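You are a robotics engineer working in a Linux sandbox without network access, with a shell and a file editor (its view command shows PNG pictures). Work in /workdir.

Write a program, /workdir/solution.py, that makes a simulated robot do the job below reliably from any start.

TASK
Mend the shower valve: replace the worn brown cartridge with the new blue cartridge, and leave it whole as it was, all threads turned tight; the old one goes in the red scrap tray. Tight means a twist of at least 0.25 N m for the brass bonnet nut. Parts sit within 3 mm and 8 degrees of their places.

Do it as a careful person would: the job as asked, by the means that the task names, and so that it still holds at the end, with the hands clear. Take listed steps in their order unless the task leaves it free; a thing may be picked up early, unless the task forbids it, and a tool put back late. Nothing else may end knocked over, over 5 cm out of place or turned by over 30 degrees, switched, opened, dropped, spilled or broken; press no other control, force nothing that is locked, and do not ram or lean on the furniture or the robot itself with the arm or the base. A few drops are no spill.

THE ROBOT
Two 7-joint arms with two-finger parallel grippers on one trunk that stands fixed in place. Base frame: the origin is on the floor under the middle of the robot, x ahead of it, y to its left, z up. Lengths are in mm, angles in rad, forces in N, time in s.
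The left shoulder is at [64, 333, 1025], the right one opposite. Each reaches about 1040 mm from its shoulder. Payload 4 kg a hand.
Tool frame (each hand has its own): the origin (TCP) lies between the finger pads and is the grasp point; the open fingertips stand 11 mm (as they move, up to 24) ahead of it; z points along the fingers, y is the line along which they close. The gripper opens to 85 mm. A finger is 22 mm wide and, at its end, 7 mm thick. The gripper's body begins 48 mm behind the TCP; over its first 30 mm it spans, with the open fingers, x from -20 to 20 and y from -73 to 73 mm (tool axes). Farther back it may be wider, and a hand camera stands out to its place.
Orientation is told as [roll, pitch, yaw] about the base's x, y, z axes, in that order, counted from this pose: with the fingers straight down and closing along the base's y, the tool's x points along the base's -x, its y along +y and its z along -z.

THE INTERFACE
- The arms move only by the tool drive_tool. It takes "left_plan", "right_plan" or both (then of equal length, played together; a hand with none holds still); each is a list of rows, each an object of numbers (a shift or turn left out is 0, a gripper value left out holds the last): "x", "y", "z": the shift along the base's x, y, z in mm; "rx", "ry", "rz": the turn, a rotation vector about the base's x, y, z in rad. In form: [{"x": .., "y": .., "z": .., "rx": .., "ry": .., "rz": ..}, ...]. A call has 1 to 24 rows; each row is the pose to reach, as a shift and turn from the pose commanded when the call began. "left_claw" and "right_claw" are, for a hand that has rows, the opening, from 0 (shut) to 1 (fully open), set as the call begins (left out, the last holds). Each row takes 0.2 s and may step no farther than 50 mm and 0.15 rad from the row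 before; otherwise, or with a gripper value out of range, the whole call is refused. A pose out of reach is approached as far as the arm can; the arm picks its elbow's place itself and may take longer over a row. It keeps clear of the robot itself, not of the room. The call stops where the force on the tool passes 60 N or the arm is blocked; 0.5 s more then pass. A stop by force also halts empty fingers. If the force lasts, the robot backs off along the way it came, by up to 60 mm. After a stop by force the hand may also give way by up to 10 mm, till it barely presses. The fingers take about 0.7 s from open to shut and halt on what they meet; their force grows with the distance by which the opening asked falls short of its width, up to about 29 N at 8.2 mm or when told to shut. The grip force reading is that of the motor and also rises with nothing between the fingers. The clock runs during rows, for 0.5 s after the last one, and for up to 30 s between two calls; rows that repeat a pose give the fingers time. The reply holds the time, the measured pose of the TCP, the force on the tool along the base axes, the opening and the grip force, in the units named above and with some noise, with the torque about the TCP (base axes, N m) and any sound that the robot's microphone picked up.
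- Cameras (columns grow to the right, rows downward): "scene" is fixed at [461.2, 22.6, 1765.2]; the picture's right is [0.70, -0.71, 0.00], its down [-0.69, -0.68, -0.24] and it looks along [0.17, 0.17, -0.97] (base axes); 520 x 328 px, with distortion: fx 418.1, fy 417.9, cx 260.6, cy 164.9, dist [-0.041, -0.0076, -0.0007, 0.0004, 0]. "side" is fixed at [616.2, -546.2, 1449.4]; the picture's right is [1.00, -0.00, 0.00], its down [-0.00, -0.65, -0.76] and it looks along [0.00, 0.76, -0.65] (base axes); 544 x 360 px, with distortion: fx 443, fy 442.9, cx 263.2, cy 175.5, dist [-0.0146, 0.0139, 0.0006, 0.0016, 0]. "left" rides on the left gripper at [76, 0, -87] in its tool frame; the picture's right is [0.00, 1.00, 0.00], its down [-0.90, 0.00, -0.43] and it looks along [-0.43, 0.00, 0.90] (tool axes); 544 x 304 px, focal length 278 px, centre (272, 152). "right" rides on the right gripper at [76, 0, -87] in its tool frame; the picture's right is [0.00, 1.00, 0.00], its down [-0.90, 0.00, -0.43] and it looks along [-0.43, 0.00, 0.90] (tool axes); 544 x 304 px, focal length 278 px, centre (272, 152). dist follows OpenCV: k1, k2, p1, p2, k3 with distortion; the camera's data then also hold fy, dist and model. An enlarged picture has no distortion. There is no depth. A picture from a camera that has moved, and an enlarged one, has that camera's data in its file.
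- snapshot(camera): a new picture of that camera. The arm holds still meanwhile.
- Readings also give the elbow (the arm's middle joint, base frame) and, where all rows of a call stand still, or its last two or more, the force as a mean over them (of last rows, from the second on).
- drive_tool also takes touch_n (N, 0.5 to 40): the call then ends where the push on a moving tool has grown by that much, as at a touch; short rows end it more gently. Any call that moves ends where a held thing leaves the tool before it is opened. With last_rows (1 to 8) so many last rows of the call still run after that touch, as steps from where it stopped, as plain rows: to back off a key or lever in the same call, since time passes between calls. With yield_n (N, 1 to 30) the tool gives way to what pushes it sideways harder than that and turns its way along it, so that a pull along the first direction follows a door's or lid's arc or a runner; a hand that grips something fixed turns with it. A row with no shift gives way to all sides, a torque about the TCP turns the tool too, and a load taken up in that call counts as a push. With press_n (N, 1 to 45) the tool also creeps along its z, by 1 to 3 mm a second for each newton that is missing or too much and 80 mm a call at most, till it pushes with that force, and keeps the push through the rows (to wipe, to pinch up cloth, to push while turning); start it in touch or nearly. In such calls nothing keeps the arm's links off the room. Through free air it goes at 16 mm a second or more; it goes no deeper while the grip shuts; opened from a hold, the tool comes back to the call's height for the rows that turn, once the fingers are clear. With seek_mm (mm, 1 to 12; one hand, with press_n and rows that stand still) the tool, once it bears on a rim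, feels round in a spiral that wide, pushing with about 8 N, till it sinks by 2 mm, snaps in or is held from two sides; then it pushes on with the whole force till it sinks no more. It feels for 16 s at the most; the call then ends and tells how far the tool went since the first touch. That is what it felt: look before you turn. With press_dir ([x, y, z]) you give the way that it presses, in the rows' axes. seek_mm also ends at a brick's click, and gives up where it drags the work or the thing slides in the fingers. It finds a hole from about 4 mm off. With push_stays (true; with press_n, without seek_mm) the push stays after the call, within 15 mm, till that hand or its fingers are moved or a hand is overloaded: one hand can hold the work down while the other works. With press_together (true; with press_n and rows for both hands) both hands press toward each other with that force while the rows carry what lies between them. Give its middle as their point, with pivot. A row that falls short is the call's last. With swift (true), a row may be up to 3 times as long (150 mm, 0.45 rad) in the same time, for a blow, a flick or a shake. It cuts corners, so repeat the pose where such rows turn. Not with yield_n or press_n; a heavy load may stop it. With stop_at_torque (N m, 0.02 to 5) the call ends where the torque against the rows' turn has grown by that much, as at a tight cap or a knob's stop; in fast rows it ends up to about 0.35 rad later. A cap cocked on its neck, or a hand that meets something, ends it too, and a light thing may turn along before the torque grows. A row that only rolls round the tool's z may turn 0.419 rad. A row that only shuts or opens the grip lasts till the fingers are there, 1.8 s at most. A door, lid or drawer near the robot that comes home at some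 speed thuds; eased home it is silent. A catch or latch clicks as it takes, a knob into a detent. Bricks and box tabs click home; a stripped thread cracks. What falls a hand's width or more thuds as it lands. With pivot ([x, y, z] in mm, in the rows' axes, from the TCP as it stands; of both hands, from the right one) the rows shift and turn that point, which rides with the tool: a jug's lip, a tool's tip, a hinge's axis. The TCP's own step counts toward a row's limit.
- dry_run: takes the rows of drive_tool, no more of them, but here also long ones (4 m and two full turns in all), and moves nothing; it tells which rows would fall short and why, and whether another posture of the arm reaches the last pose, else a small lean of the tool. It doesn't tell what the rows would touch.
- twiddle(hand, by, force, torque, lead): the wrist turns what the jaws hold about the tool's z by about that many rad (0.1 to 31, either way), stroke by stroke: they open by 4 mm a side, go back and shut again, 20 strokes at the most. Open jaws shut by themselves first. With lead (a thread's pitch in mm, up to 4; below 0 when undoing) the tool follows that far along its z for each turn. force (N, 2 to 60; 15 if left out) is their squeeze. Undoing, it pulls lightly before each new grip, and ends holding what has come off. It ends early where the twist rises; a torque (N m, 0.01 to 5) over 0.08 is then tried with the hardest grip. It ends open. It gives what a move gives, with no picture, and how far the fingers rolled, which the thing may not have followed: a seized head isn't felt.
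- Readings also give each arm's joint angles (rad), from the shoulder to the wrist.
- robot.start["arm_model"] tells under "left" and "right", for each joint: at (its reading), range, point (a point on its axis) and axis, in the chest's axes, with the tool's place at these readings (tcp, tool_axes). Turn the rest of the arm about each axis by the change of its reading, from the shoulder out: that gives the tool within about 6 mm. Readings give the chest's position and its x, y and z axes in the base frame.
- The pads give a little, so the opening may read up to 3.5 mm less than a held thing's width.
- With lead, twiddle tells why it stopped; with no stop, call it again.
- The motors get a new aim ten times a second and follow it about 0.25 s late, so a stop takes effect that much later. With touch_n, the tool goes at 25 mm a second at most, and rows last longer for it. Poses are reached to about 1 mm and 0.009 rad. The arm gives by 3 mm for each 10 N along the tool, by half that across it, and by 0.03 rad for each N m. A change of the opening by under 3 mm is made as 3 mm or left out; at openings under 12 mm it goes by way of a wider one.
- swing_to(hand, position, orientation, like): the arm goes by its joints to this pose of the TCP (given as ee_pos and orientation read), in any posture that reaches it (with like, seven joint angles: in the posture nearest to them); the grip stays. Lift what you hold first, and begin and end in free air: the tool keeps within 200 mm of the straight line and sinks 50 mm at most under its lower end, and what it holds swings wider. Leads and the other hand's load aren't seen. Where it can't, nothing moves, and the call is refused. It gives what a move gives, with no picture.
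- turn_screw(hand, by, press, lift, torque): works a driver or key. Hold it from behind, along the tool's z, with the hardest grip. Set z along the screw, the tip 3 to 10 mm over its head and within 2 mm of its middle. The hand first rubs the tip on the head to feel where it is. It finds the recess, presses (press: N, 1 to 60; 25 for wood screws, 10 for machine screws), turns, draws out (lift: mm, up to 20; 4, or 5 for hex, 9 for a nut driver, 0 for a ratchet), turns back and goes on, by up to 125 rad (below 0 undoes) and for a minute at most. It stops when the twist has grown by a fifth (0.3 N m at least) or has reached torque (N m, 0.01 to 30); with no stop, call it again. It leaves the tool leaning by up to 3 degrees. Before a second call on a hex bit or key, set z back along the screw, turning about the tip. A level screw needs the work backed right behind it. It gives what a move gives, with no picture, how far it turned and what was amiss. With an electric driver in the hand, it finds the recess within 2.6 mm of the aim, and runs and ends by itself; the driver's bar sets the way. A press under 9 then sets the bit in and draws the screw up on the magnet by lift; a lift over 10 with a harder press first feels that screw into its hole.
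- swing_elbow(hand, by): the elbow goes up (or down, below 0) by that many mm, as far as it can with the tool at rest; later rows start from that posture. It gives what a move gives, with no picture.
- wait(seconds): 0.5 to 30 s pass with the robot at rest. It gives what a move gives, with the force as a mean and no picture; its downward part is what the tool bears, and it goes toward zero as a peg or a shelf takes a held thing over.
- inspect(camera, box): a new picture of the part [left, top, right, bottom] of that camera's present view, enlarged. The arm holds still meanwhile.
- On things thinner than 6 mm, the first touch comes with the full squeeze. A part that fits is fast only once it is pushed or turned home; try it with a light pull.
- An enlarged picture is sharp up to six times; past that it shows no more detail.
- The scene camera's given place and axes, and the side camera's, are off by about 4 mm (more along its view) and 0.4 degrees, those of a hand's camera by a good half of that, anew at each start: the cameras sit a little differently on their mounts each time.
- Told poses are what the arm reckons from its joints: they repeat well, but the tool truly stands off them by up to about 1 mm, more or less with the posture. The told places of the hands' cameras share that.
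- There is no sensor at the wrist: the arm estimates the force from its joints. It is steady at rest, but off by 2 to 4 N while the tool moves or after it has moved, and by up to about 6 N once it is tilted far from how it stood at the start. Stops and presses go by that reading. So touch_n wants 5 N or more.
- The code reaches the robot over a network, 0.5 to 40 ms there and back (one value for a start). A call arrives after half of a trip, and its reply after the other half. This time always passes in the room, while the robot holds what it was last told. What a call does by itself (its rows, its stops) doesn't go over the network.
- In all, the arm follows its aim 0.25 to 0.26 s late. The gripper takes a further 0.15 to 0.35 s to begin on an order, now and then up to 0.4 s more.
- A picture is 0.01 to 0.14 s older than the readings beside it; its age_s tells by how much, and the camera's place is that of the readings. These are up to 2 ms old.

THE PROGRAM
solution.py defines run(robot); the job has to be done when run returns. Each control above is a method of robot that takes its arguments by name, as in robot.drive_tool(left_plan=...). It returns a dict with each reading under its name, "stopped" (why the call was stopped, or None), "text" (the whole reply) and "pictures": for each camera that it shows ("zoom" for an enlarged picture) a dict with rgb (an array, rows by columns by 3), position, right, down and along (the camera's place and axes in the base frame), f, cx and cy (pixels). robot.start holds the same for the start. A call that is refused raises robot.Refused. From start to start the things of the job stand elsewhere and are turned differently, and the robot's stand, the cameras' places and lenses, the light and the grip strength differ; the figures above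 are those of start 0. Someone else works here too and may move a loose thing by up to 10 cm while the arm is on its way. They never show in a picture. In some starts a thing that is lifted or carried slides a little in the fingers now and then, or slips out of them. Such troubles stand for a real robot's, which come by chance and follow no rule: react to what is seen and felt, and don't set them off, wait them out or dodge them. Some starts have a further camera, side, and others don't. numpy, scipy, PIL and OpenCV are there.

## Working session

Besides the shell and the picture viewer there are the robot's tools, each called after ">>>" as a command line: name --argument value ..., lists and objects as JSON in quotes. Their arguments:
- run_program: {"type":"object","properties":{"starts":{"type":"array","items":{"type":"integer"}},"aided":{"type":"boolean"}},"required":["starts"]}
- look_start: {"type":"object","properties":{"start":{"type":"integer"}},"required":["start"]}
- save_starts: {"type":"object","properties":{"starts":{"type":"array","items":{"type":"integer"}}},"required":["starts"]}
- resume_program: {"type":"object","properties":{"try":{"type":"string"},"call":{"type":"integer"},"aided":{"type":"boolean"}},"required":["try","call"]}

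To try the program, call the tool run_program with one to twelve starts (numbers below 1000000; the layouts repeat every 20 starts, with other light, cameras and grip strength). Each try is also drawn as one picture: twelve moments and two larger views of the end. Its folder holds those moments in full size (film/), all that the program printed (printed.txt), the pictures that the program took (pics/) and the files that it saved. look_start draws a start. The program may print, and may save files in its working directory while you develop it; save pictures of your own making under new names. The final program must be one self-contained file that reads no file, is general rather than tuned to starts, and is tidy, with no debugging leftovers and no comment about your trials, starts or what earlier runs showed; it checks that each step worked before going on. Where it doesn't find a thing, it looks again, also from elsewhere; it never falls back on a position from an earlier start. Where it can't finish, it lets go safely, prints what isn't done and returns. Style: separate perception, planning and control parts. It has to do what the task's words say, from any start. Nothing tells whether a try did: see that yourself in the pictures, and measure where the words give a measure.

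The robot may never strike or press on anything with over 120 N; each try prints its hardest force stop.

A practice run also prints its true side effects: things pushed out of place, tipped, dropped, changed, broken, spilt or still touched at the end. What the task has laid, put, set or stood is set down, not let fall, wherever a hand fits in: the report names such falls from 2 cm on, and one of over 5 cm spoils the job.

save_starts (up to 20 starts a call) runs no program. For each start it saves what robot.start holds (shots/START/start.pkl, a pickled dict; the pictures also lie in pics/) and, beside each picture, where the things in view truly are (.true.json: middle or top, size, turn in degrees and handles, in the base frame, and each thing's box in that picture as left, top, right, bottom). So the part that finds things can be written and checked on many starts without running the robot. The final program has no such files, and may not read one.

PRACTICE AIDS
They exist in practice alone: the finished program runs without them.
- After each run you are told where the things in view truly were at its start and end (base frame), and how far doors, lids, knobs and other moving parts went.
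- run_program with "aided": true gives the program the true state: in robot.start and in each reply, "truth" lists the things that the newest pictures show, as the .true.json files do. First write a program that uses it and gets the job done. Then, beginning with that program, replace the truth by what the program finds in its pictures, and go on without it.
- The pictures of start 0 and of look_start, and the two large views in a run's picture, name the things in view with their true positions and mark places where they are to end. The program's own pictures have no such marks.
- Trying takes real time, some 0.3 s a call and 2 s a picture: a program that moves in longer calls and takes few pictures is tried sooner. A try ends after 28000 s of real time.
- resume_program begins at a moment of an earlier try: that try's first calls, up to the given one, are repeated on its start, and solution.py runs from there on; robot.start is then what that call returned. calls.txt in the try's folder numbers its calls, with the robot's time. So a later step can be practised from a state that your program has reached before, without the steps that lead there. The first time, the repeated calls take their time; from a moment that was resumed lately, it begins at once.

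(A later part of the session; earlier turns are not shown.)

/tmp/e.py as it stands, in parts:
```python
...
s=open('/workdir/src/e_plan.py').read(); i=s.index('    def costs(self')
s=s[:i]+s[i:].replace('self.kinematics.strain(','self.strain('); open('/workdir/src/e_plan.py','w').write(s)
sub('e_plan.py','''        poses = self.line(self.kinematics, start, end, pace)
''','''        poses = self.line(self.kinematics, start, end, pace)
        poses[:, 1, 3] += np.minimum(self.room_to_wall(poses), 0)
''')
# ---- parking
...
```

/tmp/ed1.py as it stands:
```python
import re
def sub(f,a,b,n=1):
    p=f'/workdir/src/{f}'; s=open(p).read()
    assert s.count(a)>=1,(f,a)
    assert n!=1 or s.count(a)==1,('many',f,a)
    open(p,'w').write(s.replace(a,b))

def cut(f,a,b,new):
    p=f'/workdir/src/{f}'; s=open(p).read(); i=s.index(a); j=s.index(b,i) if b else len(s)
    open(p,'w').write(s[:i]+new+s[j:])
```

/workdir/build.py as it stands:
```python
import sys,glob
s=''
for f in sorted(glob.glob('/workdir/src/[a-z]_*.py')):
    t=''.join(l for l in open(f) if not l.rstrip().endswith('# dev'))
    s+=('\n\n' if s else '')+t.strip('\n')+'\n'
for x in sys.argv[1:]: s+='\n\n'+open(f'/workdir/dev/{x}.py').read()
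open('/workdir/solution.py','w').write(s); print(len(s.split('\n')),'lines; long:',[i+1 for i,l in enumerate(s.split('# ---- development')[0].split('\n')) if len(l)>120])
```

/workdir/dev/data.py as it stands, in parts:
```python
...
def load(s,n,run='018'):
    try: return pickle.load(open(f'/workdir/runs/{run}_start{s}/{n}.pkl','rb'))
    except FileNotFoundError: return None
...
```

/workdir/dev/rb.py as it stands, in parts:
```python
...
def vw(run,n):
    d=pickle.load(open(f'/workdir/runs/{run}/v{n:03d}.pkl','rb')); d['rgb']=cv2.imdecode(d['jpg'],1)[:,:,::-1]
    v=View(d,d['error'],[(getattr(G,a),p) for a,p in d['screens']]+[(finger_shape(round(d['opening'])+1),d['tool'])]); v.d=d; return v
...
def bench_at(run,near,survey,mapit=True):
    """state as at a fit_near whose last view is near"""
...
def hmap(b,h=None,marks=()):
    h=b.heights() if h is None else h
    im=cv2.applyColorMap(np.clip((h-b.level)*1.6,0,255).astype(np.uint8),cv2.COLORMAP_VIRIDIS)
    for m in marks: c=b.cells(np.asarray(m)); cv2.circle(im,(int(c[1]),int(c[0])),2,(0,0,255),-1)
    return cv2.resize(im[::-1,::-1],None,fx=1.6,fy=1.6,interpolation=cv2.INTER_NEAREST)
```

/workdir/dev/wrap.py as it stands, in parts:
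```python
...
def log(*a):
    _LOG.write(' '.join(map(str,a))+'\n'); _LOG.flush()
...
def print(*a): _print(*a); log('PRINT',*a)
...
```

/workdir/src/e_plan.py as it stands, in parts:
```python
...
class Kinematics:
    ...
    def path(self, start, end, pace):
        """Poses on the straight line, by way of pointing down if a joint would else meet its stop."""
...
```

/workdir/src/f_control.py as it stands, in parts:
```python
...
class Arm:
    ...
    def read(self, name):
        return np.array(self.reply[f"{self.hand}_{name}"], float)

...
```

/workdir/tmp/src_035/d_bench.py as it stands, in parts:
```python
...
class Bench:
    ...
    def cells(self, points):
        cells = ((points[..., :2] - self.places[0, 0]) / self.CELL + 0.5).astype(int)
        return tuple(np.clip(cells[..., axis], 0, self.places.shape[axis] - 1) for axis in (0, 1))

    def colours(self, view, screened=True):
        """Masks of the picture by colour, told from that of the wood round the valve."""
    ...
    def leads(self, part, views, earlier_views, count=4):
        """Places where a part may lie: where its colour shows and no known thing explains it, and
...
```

>>> run_program --starts '[22,28,31,37,24,29]' --aided true

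```text
start 22: the program ran to its end; ended at 871 s after 410 calls; force stops 0; side effects: none; picture: runs/037_start22/film.png
truly, at the start (base frame, mm): new blue cartridge middle [770.0, 185.0, 783.0], turned -131.0 degrees; chrome sleeve middle [645.0, 160.0, 833.0], turned -90.0 degrees; round trim plate middle [645.0, 160.0, 824.0], turned -90.0 degrees; lever handle middle [615.0, 160.0, 872.0], turned -90.0 degrees; shower scrap top [620.0, -45.0, 744.0], turned -84.0 degrees; red scrap tray middle [620.0, -45.0, 754.0], turned -84.0 degrees; yellow patch cord middle [535.0, -311.0, 743.0]
truly, at the end (base frame, mm): new blue cartridge middle [644.0, 160.0, 837.0], turned -91.0 degrees; chrome sleeve middle [645.0, 160.0, 833.0], turned -56.0 degrees; round trim plate middle [646.0, 160.0, 824.0], turned -90.0 degrees; lever handle middle [616.0, 160.0, 872.0], turned -91.0 degrees; worn brown cartridge middle [589.0, -77.0, 765.0], turned 29.0 degrees; shower scrap top [619.0, -50.0, 744.0], turned -84.0 degrees; red scrap tray middle [619.0, -50.0, 754.0], turned -84.0 degrees; valve leaflet middle [921.0, 165.0, 873.0], turned -95.0 degrees
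With the sleeve: dropped.
With the old cartridge: dropped.
The valve is mended.

start 28: the program ran to its end; ended at 1412 s after 655 calls; force stops 0; side effects: none; picture: runs/037_start28/film.png
truly, at the start (base frame, mm): new blue cartridge middle [748.0, 127.0, 783.0], turned 91.0 degrees; chrome sleeve middle [645.0, 110.0, 833.0], turned -90.0 degrees; round trim plate middle [645.0, 110.0, 824.0], turned -90.0 degrees; lever handle middle [615.0, 110.0, 872.0], turned -90.0 degrees; shower scrap top [604.0, -102.0, 744.0], turned -113.0 degrees; red scrap tray middle [604.0, -102.0, 754.0], turned -113.0 degrees; yellow patch cord middle [535.0, -361.0, 743.0]
truly, at the end (base frame, mm): new blue cartridge middle [644.0, 110.0, 837.0], turned -91.0 degrees; chrome sleeve middle [645.0, 110.0, 833.0], turned -90.0 degrees; round trim plate middle [646.0, 110.0, 824.0], turned -95.0 degrees; lever handle middle [616.0, 111.0, 872.0], turned -91.0 degrees; worn brown cartridge middle [590.0, -58.0, 764.0], turned -147.0 degrees; shower scrap top [601.0, -98.0, 744.0], turned -111.0 degrees; red scrap tray middle [601.0, -98.0, 754.0], turned -111.0 degrees; valve leaflet middle [914.0, 201.0, 873.0], turned -86.0 degrees
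With the handle: dropped.
With the trim plate: dropped.
With the old cartridge: dropped.
With the new cartridge: dropped.
The valve is mended.

start 31: the program ran to its end; ended at 1141 s after 539 calls; force stops 0; side effects: none; picture: runs/037_start31/film.png
truly, at the start (base frame, mm): new blue cartridge middle [561.0, 297.0, 783.0], turned -128.0 degrees; chrome sleeve middle [545.0, 110.0, 833.0], turned -90.0 degrees; round trim plate middle [545.0, 110.0, 824.0], turned -90.0 degrees; lever handle middle [515.0, 110.0, 872.0], turned -90.0 degrees; shower scrap top [658.0, -75.0, 744.0], turned -115.0 degrees; red scrap tray middle [658.0, -75.0, 754.0], turned -115.0 degrees; yellow patch cord middle [435.0, -361.0, 743.0]; red patch cord middle [530.0, -361.0, 743.0]
truly, at the end (base frame, mm): new blue cartridge middle [544.0, 110.0, 837.0], turned -90.0 degrees; chrome sleeve middle [545.0, 110.0, 833.0], turned -90.0 degrees; round trim plate middle [546.0, 109.0, 824.0], turned -87.0 degrees; lever handle middle [516.0, 110.0, 872.0], turned -90.0 degrees; worn brown cartridge middle [661.0, -77.0, 787.0], turned -121.0 degrees; shower scrap top [658.0, -75.0, 744.0], turned -115.0 degrees; red scrap tray middle [658.0, -75.0, 754.0], turned -115.0 degrees; valve leaflet middle [851.0, 85.0, 873.0], turned -89.0 degrees; yellow plug middle [411.0, -483.0, 746.0], turned -180.0 degrees; yellow patch cord middle [435.0, -361.0, 743.0]; yellow plug middle [459.0, -483.0, 746.0], turned 180.0 degrees
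With the handle: dropped.
With the trim plate: dropped.
With the new cartridge: dropped.
With the bonnet nut: the part slipped out of the fingers.
The valve is mended.

start 37: the program ran to its end; ended at 769 s after 377 calls; force stops 0; side effects: none; picture: runs/037_start37/film.png
truly, at the start (base frame, mm): new blue cartridge middle [647.0, 251.0, 783.0], turned -44.0 degrees; chrome sleeve middle [595.0, 110.0, 833.0], turned -90.0 degrees; round trim plate middle [595.0, 110.0, 824.0], turned -90.0 degrees; lever handle middle [565.0, 110.0, 872.0], turned -90.0 degrees; shower scrap top [530.0, -97.0, 744.0], turned -74.0 degrees; red scrap tray middle [530.0, -97.0, 754.0], turned -74.0 degrees
truly, at the end (base frame, mm): new blue cartridge middle [639.0, 250.0, 783.0], turned -113.0 degrees; chrome sleeve middle [722.0, 211.0, 763.0], turned -88.0 degrees; round trim plate middle [720.0, 339.0, 750.0], turned -72.0 degrees; lever handle middle [578.0, 319.0, 755.0], turned -60.0 degrees; brass bonnet nut middle [592.0, 265.0, 754.0], turned -80.0 degrees; worn brown cartridge middle [443.0, 18.0, 751.0], turned -45.0 degrees; shower scrap top [530.0, -98.0, 744.0], turned -74.0 degrees; valve leaflet middle [874.0, 143.0, 873.0], turned -103.0 degrees; red scrap tray middle [530.0, -98.0, 754.0], turned -74.0 degrees; yellow plug middle [461.0, -483.0, 746.0], turned -180.0 degrees; yellow patch cord middle [485.0, -361.0, 743.0]
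With the handle: dropped.
With the trim plate: dropped.
With the bonnet nut: dropped.
With the old cartridge: dropped.
Stopped: the old cartridge was not found. Not done: put the old cartridge in the tray; fit the new cartridge; fit the bonnet nut; fit the sleeve; fit the trim plate; fit the handle.

start 24: the program ran to its end; ended at 1017 s after 484 calls; force stops 0; side effects: none; picture: runs/037_start24/film.png
truly, at the start (base frame, mm): new blue cartridge middle [618.0, 253.0, 783.0], turned 171.0 degrees; chrome sleeve middle [495.0, 160.0, 833.0], turned -90.0 degrees; round trim plate middle [495.0, 160.0, 824.0], turned -90.0 degrees; lever handle middle [465.0, 160.0, 872.0], turned -90.0 degrees; shower scrap top [576.0, -43.0, 744.0], turned -80.0 degrees
truly, at the end (base frame, mm): new blue cartridge middle [494.0, 160.0, 837.0], turned -89.0 degrees; chrome sleeve middle [495.0, 160.0, 833.0], turned 91.0 degrees; round trim plate middle [495.0, 159.0, 824.0], turned -90.0 degrees; lever handle middle [466.0, 160.0, 872.0], turned -89.0 degrees; worn brown cartridge middle [546.0, -10.0, 766.0], turned 16.0 degrees; shower scrap top [575.0, -43.0, 744.0], turned -80.0 degrees; red scrap tray middle [575.0, -43.0, 754.0], turned -80.0 degrees; valve leaflet middle [783.0, 46.0, 873.0], turned -84.0 degrees; yellow plug middle [361.0, -433.0, 746.0], turned -180.0 degrees; yellow plug middle [409.0, -433.0, 746.0], turned 180.0 degrees; yellow patch cord middle [385.0, -311.0, 743.0]; red plug middle [456.0, -433.0, 746.0], turned -180.0 degrees
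With the sleeve: dropped.
With the old cartridge: dropped.
With the new cartridge: dropped.
The valve is mended.

start 29: the program ran to its end; ended at 1493 s after 699 calls; force stops 0; side effects: none; picture: runs/037_start29/film.png
truly, at the start (base frame, mm): new blue cartridge middle [603.0, 329.0, 783.0], turned -40.0 degrees; chrome sleeve middle [495.0, 110.0, 833.0], turned -90.0 degrees; round trim plate middle [495.0, 110.0, 824.0], turned -90.0 degrees; lever handle middle [465.0, 110.0, 872.0], turned -90.0 degrees; shower scrap top [515.0, -136.0, 744.0], turned -70.0 degrees; red scrap tray middle [515.0, -136.0, 754.0], turned -70.0 degrees; valve leaflet middle [737.0, 78.0, 873.0], turned -93.0 degrees; red patch cord middle [480.0, -361.0, 743.0]; yellow patch cord middle [385.0, -361.0, 743.0]
truly, at the end (base frame, mm): new blue cartridge middle [494.0, 110.0, 837.0], turned -89.0 degrees; chrome sleeve middle [495.0, 110.0, 833.0], turned 27.0 degrees; round trim plate middle [496.0, 109.0, 824.0], turned -91.0 degrees; lever handle middle [466.0, 110.0, 872.0], turned -89.0 degrees; worn brown cartridge middle [514.0, -119.0, 787.0], turned -121.0 degrees; shower scrap top [515.0, -136.0, 744.0], turned -70.0 degrees; valve leaflet middle [753.0, 75.0, 873.0], turned -92.0 degrees; red scrap tray middle [515.0, -136.0, 754.0], turned -70.0 degrees; yellow plug middle [361.0, -483.0, 746.0], turned -180.0 degrees; yellow patch cord middle [385.0, -361.0, 743.0]; yellow plug middle [409.0, -483.0, 746.0], turned 180.0 degrees; red plug middle [456.0, -483.0, 746.0], turned -180.0 degrees; red patch cord middle [480.0, -361.0, 743.0]
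With the handle: dropped.
With the handle: it is no longer where it was.
With the trim plate: dropped.
With the sleeve: dropped.
With the sleeve: the hand did not get through (it fell short).
With the old cartridge: dropped.
The valve is mended.
```

```bash
cd /workdir && N=$(grep -n "DROP" runs/037_start37/log.txt | tail -1 | cut -d: -f1); sed -n "$N,\$p" runs/037_start37/log.txt | grep -v "^      c" | cut -c1-220; sed -n 1,237p src/d_bench.py
```

```text
  = DROP at [561 -5 888] 9 18
PRINT With the old cartridge: dropped.
> free_hand c313 t604 old cartridge
  = fit_near old cartridge v[83, 84, 85] s0.07 [556.6 -36.2 775.0] yaw 139.8 tilt 0.3 | err [112.6 -53.1 67.0] yaw -85 T.tilt 90 2.0s
    tray True [531 -100] [86, 87]
> find c327 t626 old cartridge
  = leads [360 212 755] [321 179 755] [354 146 755] [738 -400 755]
  = fit_lying old cartridge v[88, 89] s0.16 [338.8 216.7 742.1] yaw 110.5 tilt 1.3 | err [-104.1 199.6 34.1] yaw -115 T.tilt 90 3.4s
  = fit_tumbled old cartridge v[88, 89] s0.16 [366.7 176.0 851.8] yaw 147.9 tilt 163.3 | err [-71.1 169.4 59.6] yaw -77 T.tilt 90 3.9s
  = fit_lying old cartridge v[90, 91] s0.17 [374.9 169.0 740.3] yaw -169.8 tilt 2.9 | err [-70.3 152.8 32.3] yaw -35 T.tilt 90 3.5s
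  = fit_tumbled old cartridge v[90, 91] s0.20 [347.0 173.8 765.2] yaw -117.9 tilt 143.4 | err [-119.1 167.0 -20.4] yaw 17 T.tilt 90 3.9s
  = fit_lying old cartridge v[92, 93] s0.20 [397.4 95.5 746.7] yaw -156.1 tilt 87.4 | err [-46.3 120.4 -0.6] yaw -21 T.tilt 90 3.5s
  = fit_tumbled old cartridge v[92, 93] s0.20 [313.1 116.4 703.5] yaw 135.7 tilt 52.4 | err [-106.7 123.3 -21.1] yaw -89 T.tilt 90 4.0s
  = fit_lying old cartridge v[94, 95] s0.23 [739.0 -334.6 753.7] yaw 10.5 tilt 92.5 | err [305.6 -394.5 0.9] yaw 146 T.tilt 90 3.1s
  = fit_tumbled old cartridge v[94, 95] s0.27 [763.3 -485.4 795.5] yaw 107.0 tilt 71.7 | err [315.5 -462.3 56.3] yaw -118 T.tilt 90 3.8s
  = leads [774 62 755] [765 11 755] [795 152 755] [780 107 755]
  = fit_lying old cartridge v[98, 99] s0.17 [796.3 162.0 751.8] yaw -22.0 tilt 90.8 | err [338.8 103.4 0.2] yaw 113 T.tilt 90 3.3s
  = fit_tumbled old cartridge v[98, 99] s0.23 [751.8 106.5 834.3] yaw 84.1 tilt 144.6 | err [309.0 65.0 47.3] yaw -141 T.tilt 90 3.6s
  = fit_lying old cartridge v[100, 101] s0.22 [742.8 -33.3 753.3] yaw 158.1 tilt 89.7 | err [314.2 -10.7 2.4] yaw -67 T.tilt 90 3.2s
  = fit_tumbled old cartridge v[100, 101] s0.34 [743.3 -1.5 787.4] yaw 124.8 tilt 162.9 | err [306.3 -28.6 -5.2] yaw -100 T.tilt 90 3.8s
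  = fit_lying old cartridge v[102, 103] s0.21 [778.9 253.1 750.7] yaw 0.4 tilt 90.8 | err [337.9 192.1 -1.0] yaw 135 T.tilt 90 3.2s
  = fit_tumbled old cartridge v[102, 103] s0.21 [794.0 152.4 745.3] yaw -71.8 tilt 84.8 | err [337.7 93.6 -3.5] yaw 63 T.tilt 90 3.7s
  = fit_lying old cartridge v[104, 105] s0.22 [785.5 131.1 738.7] yaw -172.2 tilt 2.3 | err [339.1 112.9 30.6] yaw -37 T.tilt 90 3.3s
  = fit_tumbled old cartridge v[104, 105] s0.32 [784.9 85.8 810.0] yaw -116.3 tilt 141.6 | err [355.0 89.5 24.2] yaw 19 T.tilt 90 3.7s
PRINT Stopped: the old cartridge was not found. Not done: put the old cartridge in the tray; fit the new cartridge; fit the bonnet nut; fit the sleeve; fit the trim plate; fit the handle.
> free_hand c375 t758 old cartridge
END 377 768.8
from c_perception import *  # dev
# ======================================================================================
# Perception: the valve, the table, and where the parts are
# ======================================================================================


def locate_valve(views, guess):
    """The score and the place of the valve's flange, found by the trim plate's rims."""
    poses = [upright(guess + Z * height) for height in steps(150, 12)]
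    found = search(views, PLATE_SHAPE, poses, grid(steps(280, 3), steps(380, 3), [0]), blur=3, keep=4)
    score, plate = best_fit(views, PLATE_SHAPE, found, freedom_along(np.eye(4), (4, 4, 10, 0, 0, 0)), reach=5)
    return score, plate[:3, 3] - 4 * Z


def lever_yaw(view, foot):
    poses = [upright(foot, yaw) for yaw in round_about(72)]
    return yaw_of(search([view], HANDLE_SHAPE, poses, grid(steps(12, 1), steps(12, 1), [0]), blur=1.5, keep=1)[0])


def turned_to_key(views, part, pose):
    """The pose, turned by the quarter turns that put the key where the pictures show it."""
    def evidence(option):
        total = 0
        for view in views:
            screens, view.screens = view.screens, view.screens + [(part.shape, option)]
            total += (view.agreement(KEY_SHAPE, option, 0.35) - 0.15).sum()
            view.screens = screens
        return total
    return max((pose @ turn(Z * angle) for angle in round_about(4)), key=evidence)


def fit_freely(views, part, poses, reach):
    score, pose = best_fit(views, part.shape, poses, freedom_along(np.eye(4), (4, 4, 4, 0.1, 0.1, 0.1)), reach)
    if part.is_keyed:
        pose = turned_to_key(views, part, pose)
    return best_fit(views, part.shape, [pose], freedom_along(np.eye(4), (2, 2, 2, 0.03, 0.03, 0.05)), 1.5)


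def fit_near(views, part, guess):
    """The score and the pose of a part that lies about as guessed."""
    middle = apply(guess, part.shape.middle)
    poses = [turn(Z * yaw, middle) @ guess for yaw in ([0] if part.is_round else steps(0.3, 0.1))]
    shifts = grid(steps(12, 1), steps(12, 1), np.arange(-6, 30, 1.5))
    return fit_freely(views, part, [guess] + search(views, part.shape, poses, shifts, 1.2, 2, screened=True), 2.5)


def fit_slid(view, part):
    """The score and the pose of a part that may have been slid a little since it was last seen."""
    poses = [turn(Z * yaw, part.middle) @ part.pose for yaw in ([0] if part.is_round else steps(0.3, 0.1))]
    found = search([view], part.shape, poses, grid(steps(20, 1), steps(20, 1), [0]), 1.2, 2, screened=True)
    still, slid = (best_fit([view], part.shape, starts, freedom_along(np.eye(4), (3, 3, 0, 0, 0, 0.05)))
                   for starts in ([part.pose], found))
    return slid if slid[0] > still[0] + 0.06 else still


def fit_held(view, part, tool, held, reach):
    """The score and the pose in the tool frame of a part between the pads, whose middle lies so far
    ahead of the TCP. One picture hardly tells its distance, so it is first taken to have slid only
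    down, or less likely up, and to have swung about the pads."""
    pose, pad, closing = tool @ held, apply(tool, reach * Z), tool[:3, 1]
    down, lever = unit(closing[2] * closing - Z), apply(pose, part.shape.middle) - pad
    poses = [turn(closing * swing, pad) @ shift(down * slide) @ pose
             for slide in range(-7, 22, 7) for swing in steps(0.4, 0.08)]
    found = search([view], part.shape, poses, steps(4, 0.5)[:, None] * down, 1.0, 3, screened=True)
    turns = tool[:3, :3].T * np.array([[0.01], [0.04], [0.02]])
    freedom = np.block([[np.array([4 * down, 0.4 * closing]), np.zeros((2, 3))], [np.cross(turns, lever), turns]])
    fits = [best_fit([view], part.shape, [start], freedom) for start in [pose] + found]
    score, pose = max(fits, key=lambda fit: fit[0] - 0.007 * max((fit[1] - pose)[2, 3], 0))
    if abs(lever @ closing) > 20:
        poses += [turn(unit(np.cross(Z, lever)) * sag, pad) @ start for sag in (0.08, 0.16, 0.24) for start in poses]
    found = search([view], part.shape, poses, grid(steps(8, 1), [0], steps(4, 1)) @ tool[:3, :3].T, 1.0, 3, True)
    free_score, free_pose = best_fit([view], part.shape, found, freedom_along(tool, (3, 1, 4, 0.05, 0.1, 0.05)))
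    if free_score > score + 0.15:
        score, pose = free_score, free_pose
    return score, inverse(tool) @ pose


def fit_lying(views, part, place):
    """The score and the pose of a part that lies on the table near this place."""
    poses = [part.laid(turn(Z * yaw) @ attitude, place) for attitude in part.attitudes
             for yaw in ([part.heading] if part.is_round and abs(attitude[2, 2]) > 0.9 else round_about(36))]
    return fit_freely(views, part, search(views, part.shape, poses, grid(steps(60, 2), steps(60, 2), [0, 4]), 2, 8), 4)


def fit_tumbled(views, part, place):
    """The score and the pose of a part that leans in any way near this place."""
    spins = round_about(1 if part.is_round or part.is_keyed else 18)
    attitudes = [turn(Z * yaw) @ turn(Y * tilt) @ turn(Z * spin) for tilt in np.linspace(0, np.pi, 11)
                 for yaw in round_about(1 + int(19 * np.sin(tilt))) for spin in spins]
    poses = [shift(place - apply(attitude, part.shape.middle)) @ attitude for attitude in attitudes]
    shifts = grid(steps(45, 3), steps(45, 3), steps(40, 4))
    return fit_freely(views, part, search(views, part.shape, poses, shifts, 3, 16), 6)


def disc(radius):
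    return cv2.getStructuringElement(cv2.MORPH_ELLIPSE, (2 * round(radius) + 1,) * 2)


class Bench:
    """What is known of the table and the things on it, as poses and as maps with x along the rows."""

    CELL = 3.0
    WALL = 700

    def __init__(self, valve, parts):
        self.valve, self.parts, self.tray = valve, parts, None
        xs, ys = valve[0, 3] + steps(360, self.CELL), valve[1, 3] + steps(510, self.CELL)
        self.places = grid(xs, ys).reshape(len(xs), len(ys), 2)
        self.wood = self.table = self.ground = self.front = self.wall = None

    @property
    def level(self):
        return self.valve[2, 3] - VALVE_HEIGHT

    def seat_of(self, part):
        return self.valve @ shift(Z * part.seat)

    def is_on_axis(self, pose):
        return np.hypot(*(pose - self.valve)[:2, 3]) < 6 and tilt_of(pose) < 0.25

    def is_sunk(self, shape, pose):
        """Whether a shape so posed would reach into the table or into the foot of the valve's stand."""
        points = apply(inverse(self.valve) @ pose, shape.cloud)
        floor = np.where(np.all(np.abs(points[:, :2]) < (50, 65), 1), -40, -VALVE_HEIGHT)
        return (points[:, 2] - floor).min() < -7

    def things(self, without=None):
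        loose = [(part.shape, part.pose) for part in self.parts if part is not without and part.pose is not None]
        tray = [] if self.tray is None else [(TRAY_SHAPE, self.tray)]
        return [(STAND_SHAPE, self.valve), (BODY_SHAPE, self.valve)] + tray + loose

    def points(self, heights):
        return np.dstack([self.places, np.broadcast_to(heights, self.places.shape[:2])])

    def cells(self, points):
        cells = ((points[..., :2] - self.places[0, 0]) / self.CELL + 0.5).astype(int)
        return tuple(np.clip(cells[..., axis], 0, self.places.shape[axis] - 1) for axis in (0, 1))

    def colours(self, view, screened=True):
        """Masks of the picture by colour, told from that of the wood round the valve."""
        tone = np.log(cv2.GaussianBlur(view.rgb, (0, 0), 1.0) + 2)
        hues = [tone[..., 0] - tone[..., 1], tone[..., 1] - tone[..., 2]]
        if self.wood is None:
            ring = circle(np.r_[self.valve[:2, 3], self.level], 140, 4)[0]
            self.wood = [np.median(view.read(hue, ring[view.holds(view.project(ring))])) for hue in hues]
        red, yellow = (hue - wood for hue, wood in zip(hues, self.wood))
        masks = dict(pale=red + yellow < -0.27, blue=red + yellow < -1.2, red=(red > 0.45) & (red - yellow > 0.6),
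                     brass=(yellow > 0.25) & (yellow - red > 0.33))
        not_near_blue = cv2.dilate(masks["blue"].astype(np.uint8), disc(6)) == 0
        masks["wood"] = ~np.any(list(masks.values()), 0) & not_near_blue
        masks["pale"] &= not_near_blue
        masks["any"] = ~view.silhouette(view.screens if screened else [], 2)
        return {name: mask & masks["any"] for name, mask in masks.items()}

    def blueness(self, views, shape, pose):
        """The share of a shape's visible surface that looks blue."""
        points, blue = apply(pose, shape.cloud[::7]), []
        for view in views:
            seen = ~view.hidden(points, [(shape, pose)] + view.screens)
            blue += list(view.read(self.colours(view, screened=False)["blue"], points[seen]))
        return sum(blue) / max(len(blue), 1)

    def find_tray(self, views):
        """Matches the tray's outline to what is red. Gives whether it was found."""
        points, redness = self.points(self.level + 18), 0
        for view in views:
            colours = self.colours(view)
            redness += view.read(2.0 * colours["red"] - colours["any"], points) / len(views)
        offsets, found = grid(steps(96, self.CELL), steps(96, self.CELL), [0]), []
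        for yaw in round_about(48)[:24]:
            outside = (np.abs(apply(turn(-Z * yaw), offsets))[:, :2] - (62, 52)).max(1).reshape(65, 65)
            stamp = (outside < 0) - 0.5 * ((outside > 0) & (outside < 15))
            scores = cv2.filter2D(redness, -1, stamp / (outside < 0).sum())
            best = np.unravel_index(scores.argmax(), scores.shape)
            found.append((scores[best], upright(np.r_[self.places[best], self.level], yaw)))
        score, tray = max(found, key=lambda entry: entry[0])
        if score > 0.4:
            self.tray = tray
        return score > 0.4

    def map_table(self, views):
        """Finds the table's top, and gives a cautious height to all that is not known: to strange
        things on it, to what may rise behind it and to walls beside it."""
        points, clear = self.points(self.level), False
        for view in views:
            colours = self.colours(view)
            clear |= view.read(colours["wood"] | (view.silhouette(self.things(), 5) & colours["any"]), points)
        labels, _ = ndimage.label(cv2.morphologyEx(clear.astype(np.uint8), cv2.MORPH_CLOSE, disc(2)))
        top = labels == labels[self.cells(self.valve[:3, 3])]
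        self.table = ndimage.binary_fill_holes(top)
        beyond = ndimage.distance_transform_edt(~self.table) * self.CELL
        heights = np.where(top, 0, np.where(self.table, 90, np.minimum(30 + 1.2 * beyond, 240)))
        front = np.argmax(self.table.mean(1) > 0.2)
        sides = np.flatnonzero(self.table.mean(0) > 0.1)[[0, -1]]
        heights[:front + 8][~self.table[:front + 8]] = 0
        heights[:, :max(sides[0] - 4, 0)] = heights[:, sides[1] + 5:] = self.WALL
        self.ground, (self.front, self.wall) = self.level + heights, self.places[front, sides[1]]

    def heights(self, without=None, widen=3):
        """The map of heights, with each thing wider by so much."""
        heights = self.ground.astype(np.float32)
        for shape, pose in self.things(without):
            points = apply(pose, shape.cloud)
            np.maximum.at(heights, self.cells(points), points[:, 2])
        return cv2.dilate(heights, disc(widen / self.CELL))

    def clearance(self, heights, cloud, poses):
        """For each pose, how far a cloud of points so posed stays above a map of heights."""
        gaps = []
        for batch in np.array_split(np.asarray(poses, np.float32), 1 + len(poses) // 100):
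            points = cloud.astype(np.float32) @ batch[:, :3, :3].transpose(0, 2, 1) + batch[:, None, :3, 3]
            gaps.append((points[..., 2] - heights[self.cells(points)]).min(1))
        return np.concatenate(gaps)

    def leads(self, part, views, earlier_views, count=4):
        """Places where a part may lie: where its colour shows and no known thing explains it, and
        where the table looks other than it did."""
        surface = self.heights(part)
        points = self.points(np.where(self.ground > self.level, self.level, surface) + 15)
        alike = [(other.shape, other.pose) for other in self.parts
                 if other is not part and other.pose is not None and other.colour == part.colour]
        alike += [(BODY_SHAPE, self.valve)] if part.colour == "brass" else []
        inland = cv2.erode(self.table.astype(np.uint8), disc(2))
        interest = np.zeros(inland.shape)
        for view, earlier in zip(views, earlier_views):
            colours = self.colours(view)
            interest += view.read(colours[part.colour] & ~view.silhouette(alike, 3), points) * inland
            now, before = (np.dstack([one.read(cv2.GaussianBlur(one.tone[..., channel], (0, 0), 1.5), points)
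                                      for channel in range(3)]) for one in (view, earlier))
            seen = view.read(colours["any"], points) & earlier.read(self.colours(earlier)["any"], points)
            interest += np.clip(5 * np.abs(now - before).max(2) - 0.4, 0, 0.6) * seen
        interest = cv2.GaussianBlur(interest * cv2.dilate(inland, disc(15)), (0, 0), 10 / self.CELL)
        leads = []
        while len(leads) < count and interest.max() > 0.1:
            leads.append(points[np.unravel_index(interest.argmax(), interest.shape)])
            interest[np.linalg.norm(self.places - leads[-1][:2], axis=2) < 45] = 0
        return leads
```

```bash
cd /workdir && python3 - <<'EOF'
import pickle,cv2,numpy as np
ims=[]
for n in (86,87,96,97):
    d=pickle.load(open(f'runs/037_start37/v{n:03d}.pkl','rb'))
    im=cv2.imdecode(d['jpg'],1); ims.append(im)
    print(n,[ (t['name'],t['centre']) for t in d['truth'] if 'worn' in t['name']])
cv2.imwrite('tmp/s.jpg',np.vstack([np.hstack(ims[:2]),np.hstack(ims[2:])]))
EOF
grep -n "^      c" runs/037_start37/log.txt | sed -n '/c31[0-9] /p' | cut -c1-200
```

```text
86 [('worn brown cartridge', [443.0, 18.0, 751.0])]
87 [('worn brown cartridge', [443.0, 18.0, 751.0])]
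96 [('worn brown cartridge', [443.0, 18.0, 751.0])]
97 [('worn brown cartridge', [443.0, 18.0, 751.0])]
334:      c310 t600 [-34.8 -113.9 -37.8]x10  -> [560.3 -3.9 888.0] [0.00 0.01 2.87] F [0 -0 -1] T -0.08 w 8.8 30.8 q [1.0 0.9 0.9 1.2 -0.7 1.4 0.1] 
336:      c311 t601 [-12.6 -43.8 -18.5]x4 claw=0.34 -> [547.4 -47.7 869.7] [0.00 0.02 2.74] F [0 -1 -2] T -0.1 w 28.8 0.0 q [1.0 1.0 0.9 1.1 -0.7 1.3 0.2] 
337:      c312 t602 [0.0 0.0 25.0]x3  -> [547.9 -47.6 894.8] [0.00 0.02 2.75] F [0 -2 -1] T -0.07 w 28.8 0.0 q [1.0 1.0 0.9 1.1 -0.7 1.4 0.1] 
338:      c313 t604 [0.0 0.0 0.0]x1 claw=0 -> [547.9 -47.6 894.8] [0.00 0.02 2.75] F [0 -2 -1] T -0.07 w 0.0 25.0 q [1.0 1.0 0.9 1.1 -0.7 1.4 0.1] 
341:      c314 t605 [0.0 0.0 0.0]x1 claw=0.14 -> [547.9 -47.6 894.8] [0.00 0.02 2.75] F [0 -2 -1] T -0.09 w 12.1 0.0 q [1.0 1.0 0.9 1.1 -0.7 1.4 0.1] 
342:      c315 t607 [-0.7 0.4 45.0]x10 touch_n=20 -> [547.9 -47.7 940.1] [0.00 0.02 2.75] F [1 -2 -0] T -0.06 w 12.1 0.1 q [1.0 0.9 0.9 1.0 -0.7 1.5 0.1] 
343:      c316 t609 [0.0 -0.0 -52.9]x3 claw=1 -> [547.3 -47.4 886.9] [0.00 0.00 2.62] F [1 -1 -1] T -0.01 w 85.1 0.1 q [1.0 1.0 0.9 1.1 -0.7 1.4 0.3] 
344:      c318 t612 [-0.1 2.4 0.3]x14 claw=1 -> [547.5 -45.0 886.7] [0.00 -0.00 -2.10] F [1 -3 -1] T -0.03 w 85.1 0.0 q [1.1 1.1 1.2 1.1 -0.9 1.5 -1.2] 
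```

View /workdir/tmp/s.jpg

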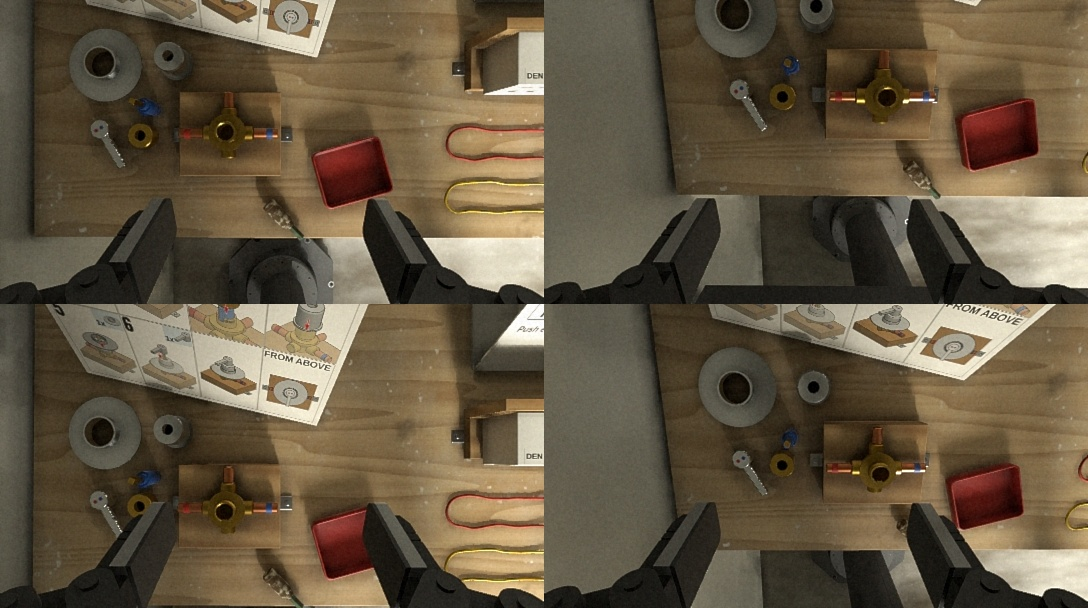

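```bash
cd /workdir && cat dev/rb.py; grep -n "tray True\|tray False" runs/037_start37/log.txt | tail -4; grep -n "colour" src/b_parts.py
```

```text
from base import *
import g_job as G
from g_job import *
def vw(run,n):
    d=pickle.load(open(f'/workdir/runs/{run}/v{n:03d}.pkl','rb')); d['rgb']=cv2.imdecode(d['jpg'],1)[:,:,::-1]
    v=View(d,d['error'],[(getattr(G,a),p) for a,p in d['screens']]+[(finger_shape(round(d['opening'])+1),d['tool'])]); v.d=d; return v
def fit(run,n):
    return pickle.load(open(glob.glob(f'/workdir/runs/{run}/f{n:03d}_*.pkl')[-1],'rb'))
def kin(run):
    st=pickle.load(open(f"/workdir/shots/{int(run.split('start')[1])%20}/start.pkl",'rb')); return Kinematics(st['arm_model']['left'],np.array(st['chest position']))
def bench_at(run,near,survey,mapit=True):
    """state as at a fit_near whose last view is near"""
    v=vw(run,near); sc=v.screens[:-1]; parts=make_parts(); b=Bench(sc[0][1],parts)
    for sh,p in sc:
        if sh is TRAY_SHAPE: b.tray=p
        for q in parts:
            if q.shape is sh: q.pose=p
    f=fit(run,near); part=[q for q in parts if q.name==f[2]][0]; part.pose=f[5]
    vs=[vw(run,n) for n in survey]
    if mapit: b.map_table(vs)
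    return b,part,Planner(kin(run),b,inverse(v.d['tool'])@v.told),vs
def hmap(b,h=None,marks=()):
    h=b.heights() if h is None else h
    im=cv2.applyColorMap(np.clip((h-b.level)*1.6,0,255).astype(np.uint8),cv2.COLORMAP_VIRIDIS)
    for m in marks: c=b.cells(np.asarray(m)); cv2.circle(im,(int(c[1]),int(c[0])),2,(0,0,255),-1)
    return cv2.resize(im[::-1,::-1],None,fx=1.6,fy=1.6,interpolation=cv2.INTER_NEAREST)
252:    tray True [531 -100] [58, 59]
296:    tray True [531 -100] [72, 73]
323:    tray True [531 -100] [79, 80]
351:    tray True [531 -100] [86, 87]
51:    def __init__(self, name, shape, colour, seat, entry, holds, attitudes, leanings=(), is_round=False, push=0,
53:        self.name, self.shape, self.colour, self.seat, self.entry = name, shape, colour, seat, entry
```

```bash
cd /workdir/dev && sed -n 88,134p ../src/b_parts.py | grep -n "Part(" ; cat > t_lead.py <<'EOF'
from rb import *
run='037_start37'
b,part,P,vs=bench_at(run,85,[86,87]); part.pose=None
ev=[vw(run,n) for n in (79,80)]
print(part.colour,b.front,b.wall,[np.round(l) for l in b.leads(part,vs,ev,count=10)])
ims=[]
for v in vs:
    c=b.colours(v); im=np.ascontiguousarray(v.d['rgb'][:,:,::-1]).copy()
    im[c['pale']]=(255,0,255); im[c['brass']]=(0,255,255); im[c['blue']]=(255,0,0); ims.append(im)
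h=hmap(b,marks=[(443,18,0)]); t=cv2.resize(np.dstack([b.table[::-1,::-1].astype(np.uint8)*200]*3),h.shape[1::-1])
top=np.hstack(ims); bot=np.hstack([h,t]); bot=cv2.resize(bot,(top.shape[1],int(bot.shape[0]*top.shape[1]/bot.shape[1])))
cv2.imwrite('/workdir/tmp/s.jpg',np.vstack([top,bot]))
EOF
python3 t_lead.py
```

```text
2:    return Part("handle", HANDLE_SHAPE, "pale", 47.7, 70, holds, attitudes, leanings)
10:    return Part("trim plate", PLATE_SHAPE, "pale", 4, 46, holds, [turn(Y * np.pi)], leanings, is_round=True)
25:            Part("sleeve", SLEEVE_SHAPE, "pale", 0, 36, sleeve_holds, **cup),
26:            Part("bonnet nut", NUT_SHAPE, "brass", 8, 17.5, nut_holds, **cup),
27:            Part("old cartridge", OLD_SHAPE, "pale", least_score=0.38, **cartridge),
28:            Part("new cartridge", NEW_SHAPE, "blue", least_score=0.45, push=40, **cartridge)]
pale 406.06910440555123 472.2603470569891 [array([334., 220., 755.]), array([382., 205., 755.]), array([355., 148., 755.]), array([319., 175., 755.]), array([ 733., -401.,  755.]), array([475.,  37., 755.]), array([595., 205., 763.]), array([316., 262., 755.]), array([439., 463., 755.]), array([484., 460., 755.])]
```

View /workdir/tmp/s.jpg

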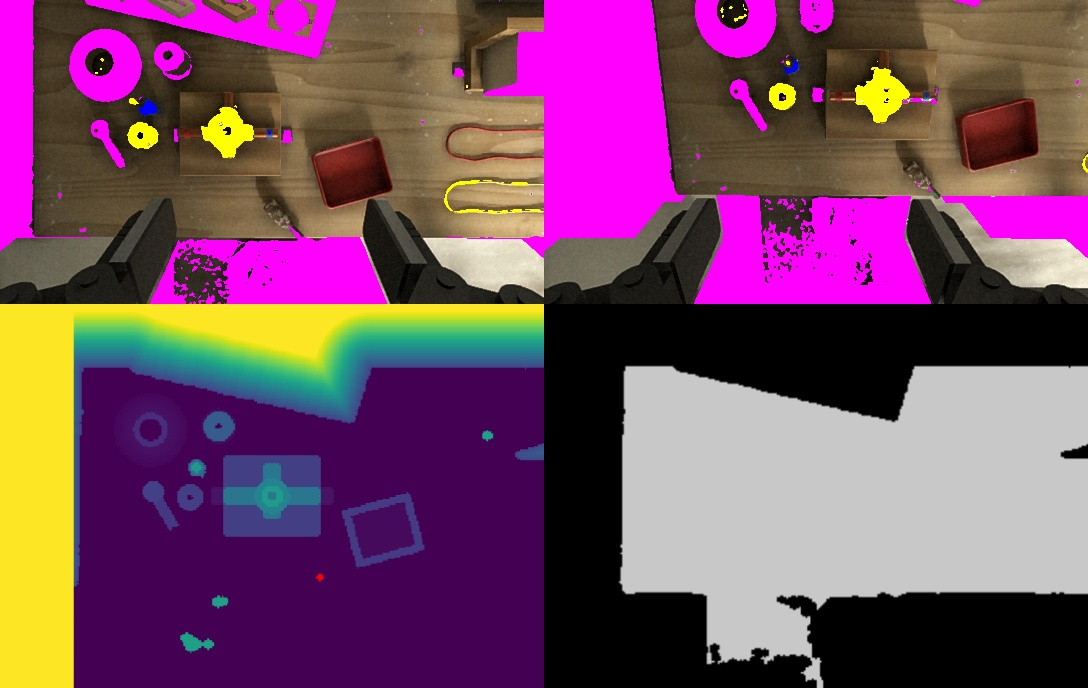

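```bash
cd /workdir && python3 - <<'EOF'
exec(open('/tmp/ed1.py').read())
sub('d_bench.py','''        top = labels == labels[self.cells(self.valve[:3, 3])]
        self.table = ndimage.binary_fill_holes(top)
''','''        top = labels == labels[self.cells(self.valve[:3, 3])]
        front = np.argmax(top.mean(1) > 0.3)
        top[:max(front - 2, 0)] = False
        self.table = ndimage.binary_fill_holes(top)
''')
sub('d_bench.py','''        front = np.argmax(self.table.mean(1) > 0.2)
''','')
sub('d_bench.py','earlier_views, count=4):','earlier_views, count=5):')
EOF
cd dev && python3 t_lead.py && cat > t_front.py <<'EOF'
from rb import *
import re,os
for d in sorted(glob.glob('/workdir/runs/027_*')+glob.glob('/workdir/runs/03[67]_*')):
    run=os.path.basename(d); L=open(d+'/log.txt').read()
    sv=[list(map(int,m.split(','))) for m in re.findall(r'tray \w+ .* \[(\d+, \d+)\]',L)]
    near=[int(m) for m in re.findall(r'fit_near .* v\[.*?(\d+)\] s',L)]
    out=[]
    for s in sv[2::3]:
        n=[k for k in near if k<s[0]]
        if not n: continue
        try: b,part,P,vs=bench_at(run,n[-1],s)
        except Exception as e: out.append('x'); continue
        f=b.table.mean(1); out.append(f'{b.front-b.valve[0,3]:.0f}({f[b.cells(np.array([b.front+30,0,0]))[0]]:.2f})')
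    print(run,round(b.valve[0,3]),*out)
EOF
python3 t_front.py
```

```text
pale 409.06910440555123 472.2603470569891 [array([ 733., -401.,  755.]), array([475.,  37., 755.]), array([595., 205., 763.]), array([439., 463., 755.]), array([484., 460., 755.]), array([556., 460., 755.]), array([592.,  16., 763.]), array([640., 460., 755.]), array([598., 106., 818.]), array([439.,   7., 755.])]
027_start40 646 -183(0.85) -183(0.85) -183(0.85)
027_start41 546 -183(0.85) -183(0.85) -183(0.85)
027_start42 645 -183(0.85) -183(0.85) -183(0.85) -183(0.85)
027_start43 544 -183(0.85) -183(0.85) -183(0.85)
027_start44 494 -183(0.85) -183(0.85) -183(0.85) -183(0.85)
027_start45 544 -183(0.85) -186(0.86) -183(0.86)
027_start46 445 -186(0.85) -186(0.85) -186(0.85) -186(0.85)
027_start47 645 -183(0.85) -186(0.85) -183(0.85)
027_start48 645 -183(0.85) -183(0.85) -183(0.85)
027_start49 494 -183(0.85) -183(0.85) -183(0.86)
027_start50 545 -186(0.85) -186(0.86) -183(0.85)
027_start51 544 -183(0.85) -183(0.85) -183(0.85) -183(0.85)
036_start20 645 -183(0.85) -183(0.85) -183(0.85) -183(0.85) -183(0.85) -183(0.85) -183(0.85)
036_start22 644 -183(0.85)
036_start26 446 -183(0.85) -183(0.85) -183(0.85) -183(0.85) -183(0.85) -183(0.85)
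036_start27 645 -183(0.85) -183(0.85) -183(0.85) -183(0.85) -183(0.85) -183(0.85) -183(0.85) -183(0.85)
036_start28 645 -183(0.85) -183(0.85) -183(0.85) -183(0.85) -183(0.85) -183(0.85) -183(0.85)
036_start30 543 -186(0.85) -186(0.85) -186(0.86) -186(0.85) -186(0.85)
037_start22 644 -183(0.85) -183(0.85) -183(0.85) -183(0.85)
037_start24 496 -183(0.85) -183(0.85) -183(0.85) -183(0.85) -183(0.85)
037_start28 645 -183(0.85) -183(0.85) -183(0.85) -183(0.85) -183(0.85) -183(0.85) -183(0.85)
037_start29 493 -183(0.87) -183(0.86) -183(0.87) -183(0.88) -183(0.89) -183(0.91) -183(0.88) -183(0.86)
037_start31 546 -192(0.85) -192(0.85) -189(0.85) -189(0.85) -192(0.85)
037_start37 595 -186(0.86) -186(0.86) -186(0.86) -186(0.86)
```

```bash
cd /workdir && python3 build.py && cp solution.py tmp/cand_038.py && cp -r src tmp/src_038 && python3 -m pyflakes solution.py 2>/dev/null; python3 -c "import ast;ast.parse(open('/workdir/solution.py').read());print('ok')"; grep -n "open(\|pickle\|truth\|# dev\|development" solution.py; sed -n 1,40p solution.py
```

```text
1752 lines; long: []
ok
"""Replaces the cartridge of a shower valve with the robot's left arm.

The file runs from the general to the particular: geometry, the parts, perception, planning,
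control and the job. Lengths are in mm, angles in rad, and a pose is a 4 x 4 matrix.
"""
import contextlib
import functools
import itertools
import re
from collections import namedtuple

import cv2
import numpy as np
from scipy import ndimage
from scipy.spatial.transform import Rotation

# ======================================================================================
# Geometry
# ======================================================================================

X, Y, Z = np.eye(3)


def unit(vectors):
    return vectors / (np.linalg.norm(vectors, axis=-1, keepdims=True) + 1e-12)


def wrap(angle, period=2 * np.pi):
    return (angle + period / 2) % period - period / 2


def pose_of(axes=np.eye(3), place=(0, 0, 0)):
    pose = np.eye(4)
    pose[:3, :3], pose[:3, 3] = axes, place
    return pose


def shift(vector):
    return pose_of(place=vector)
```

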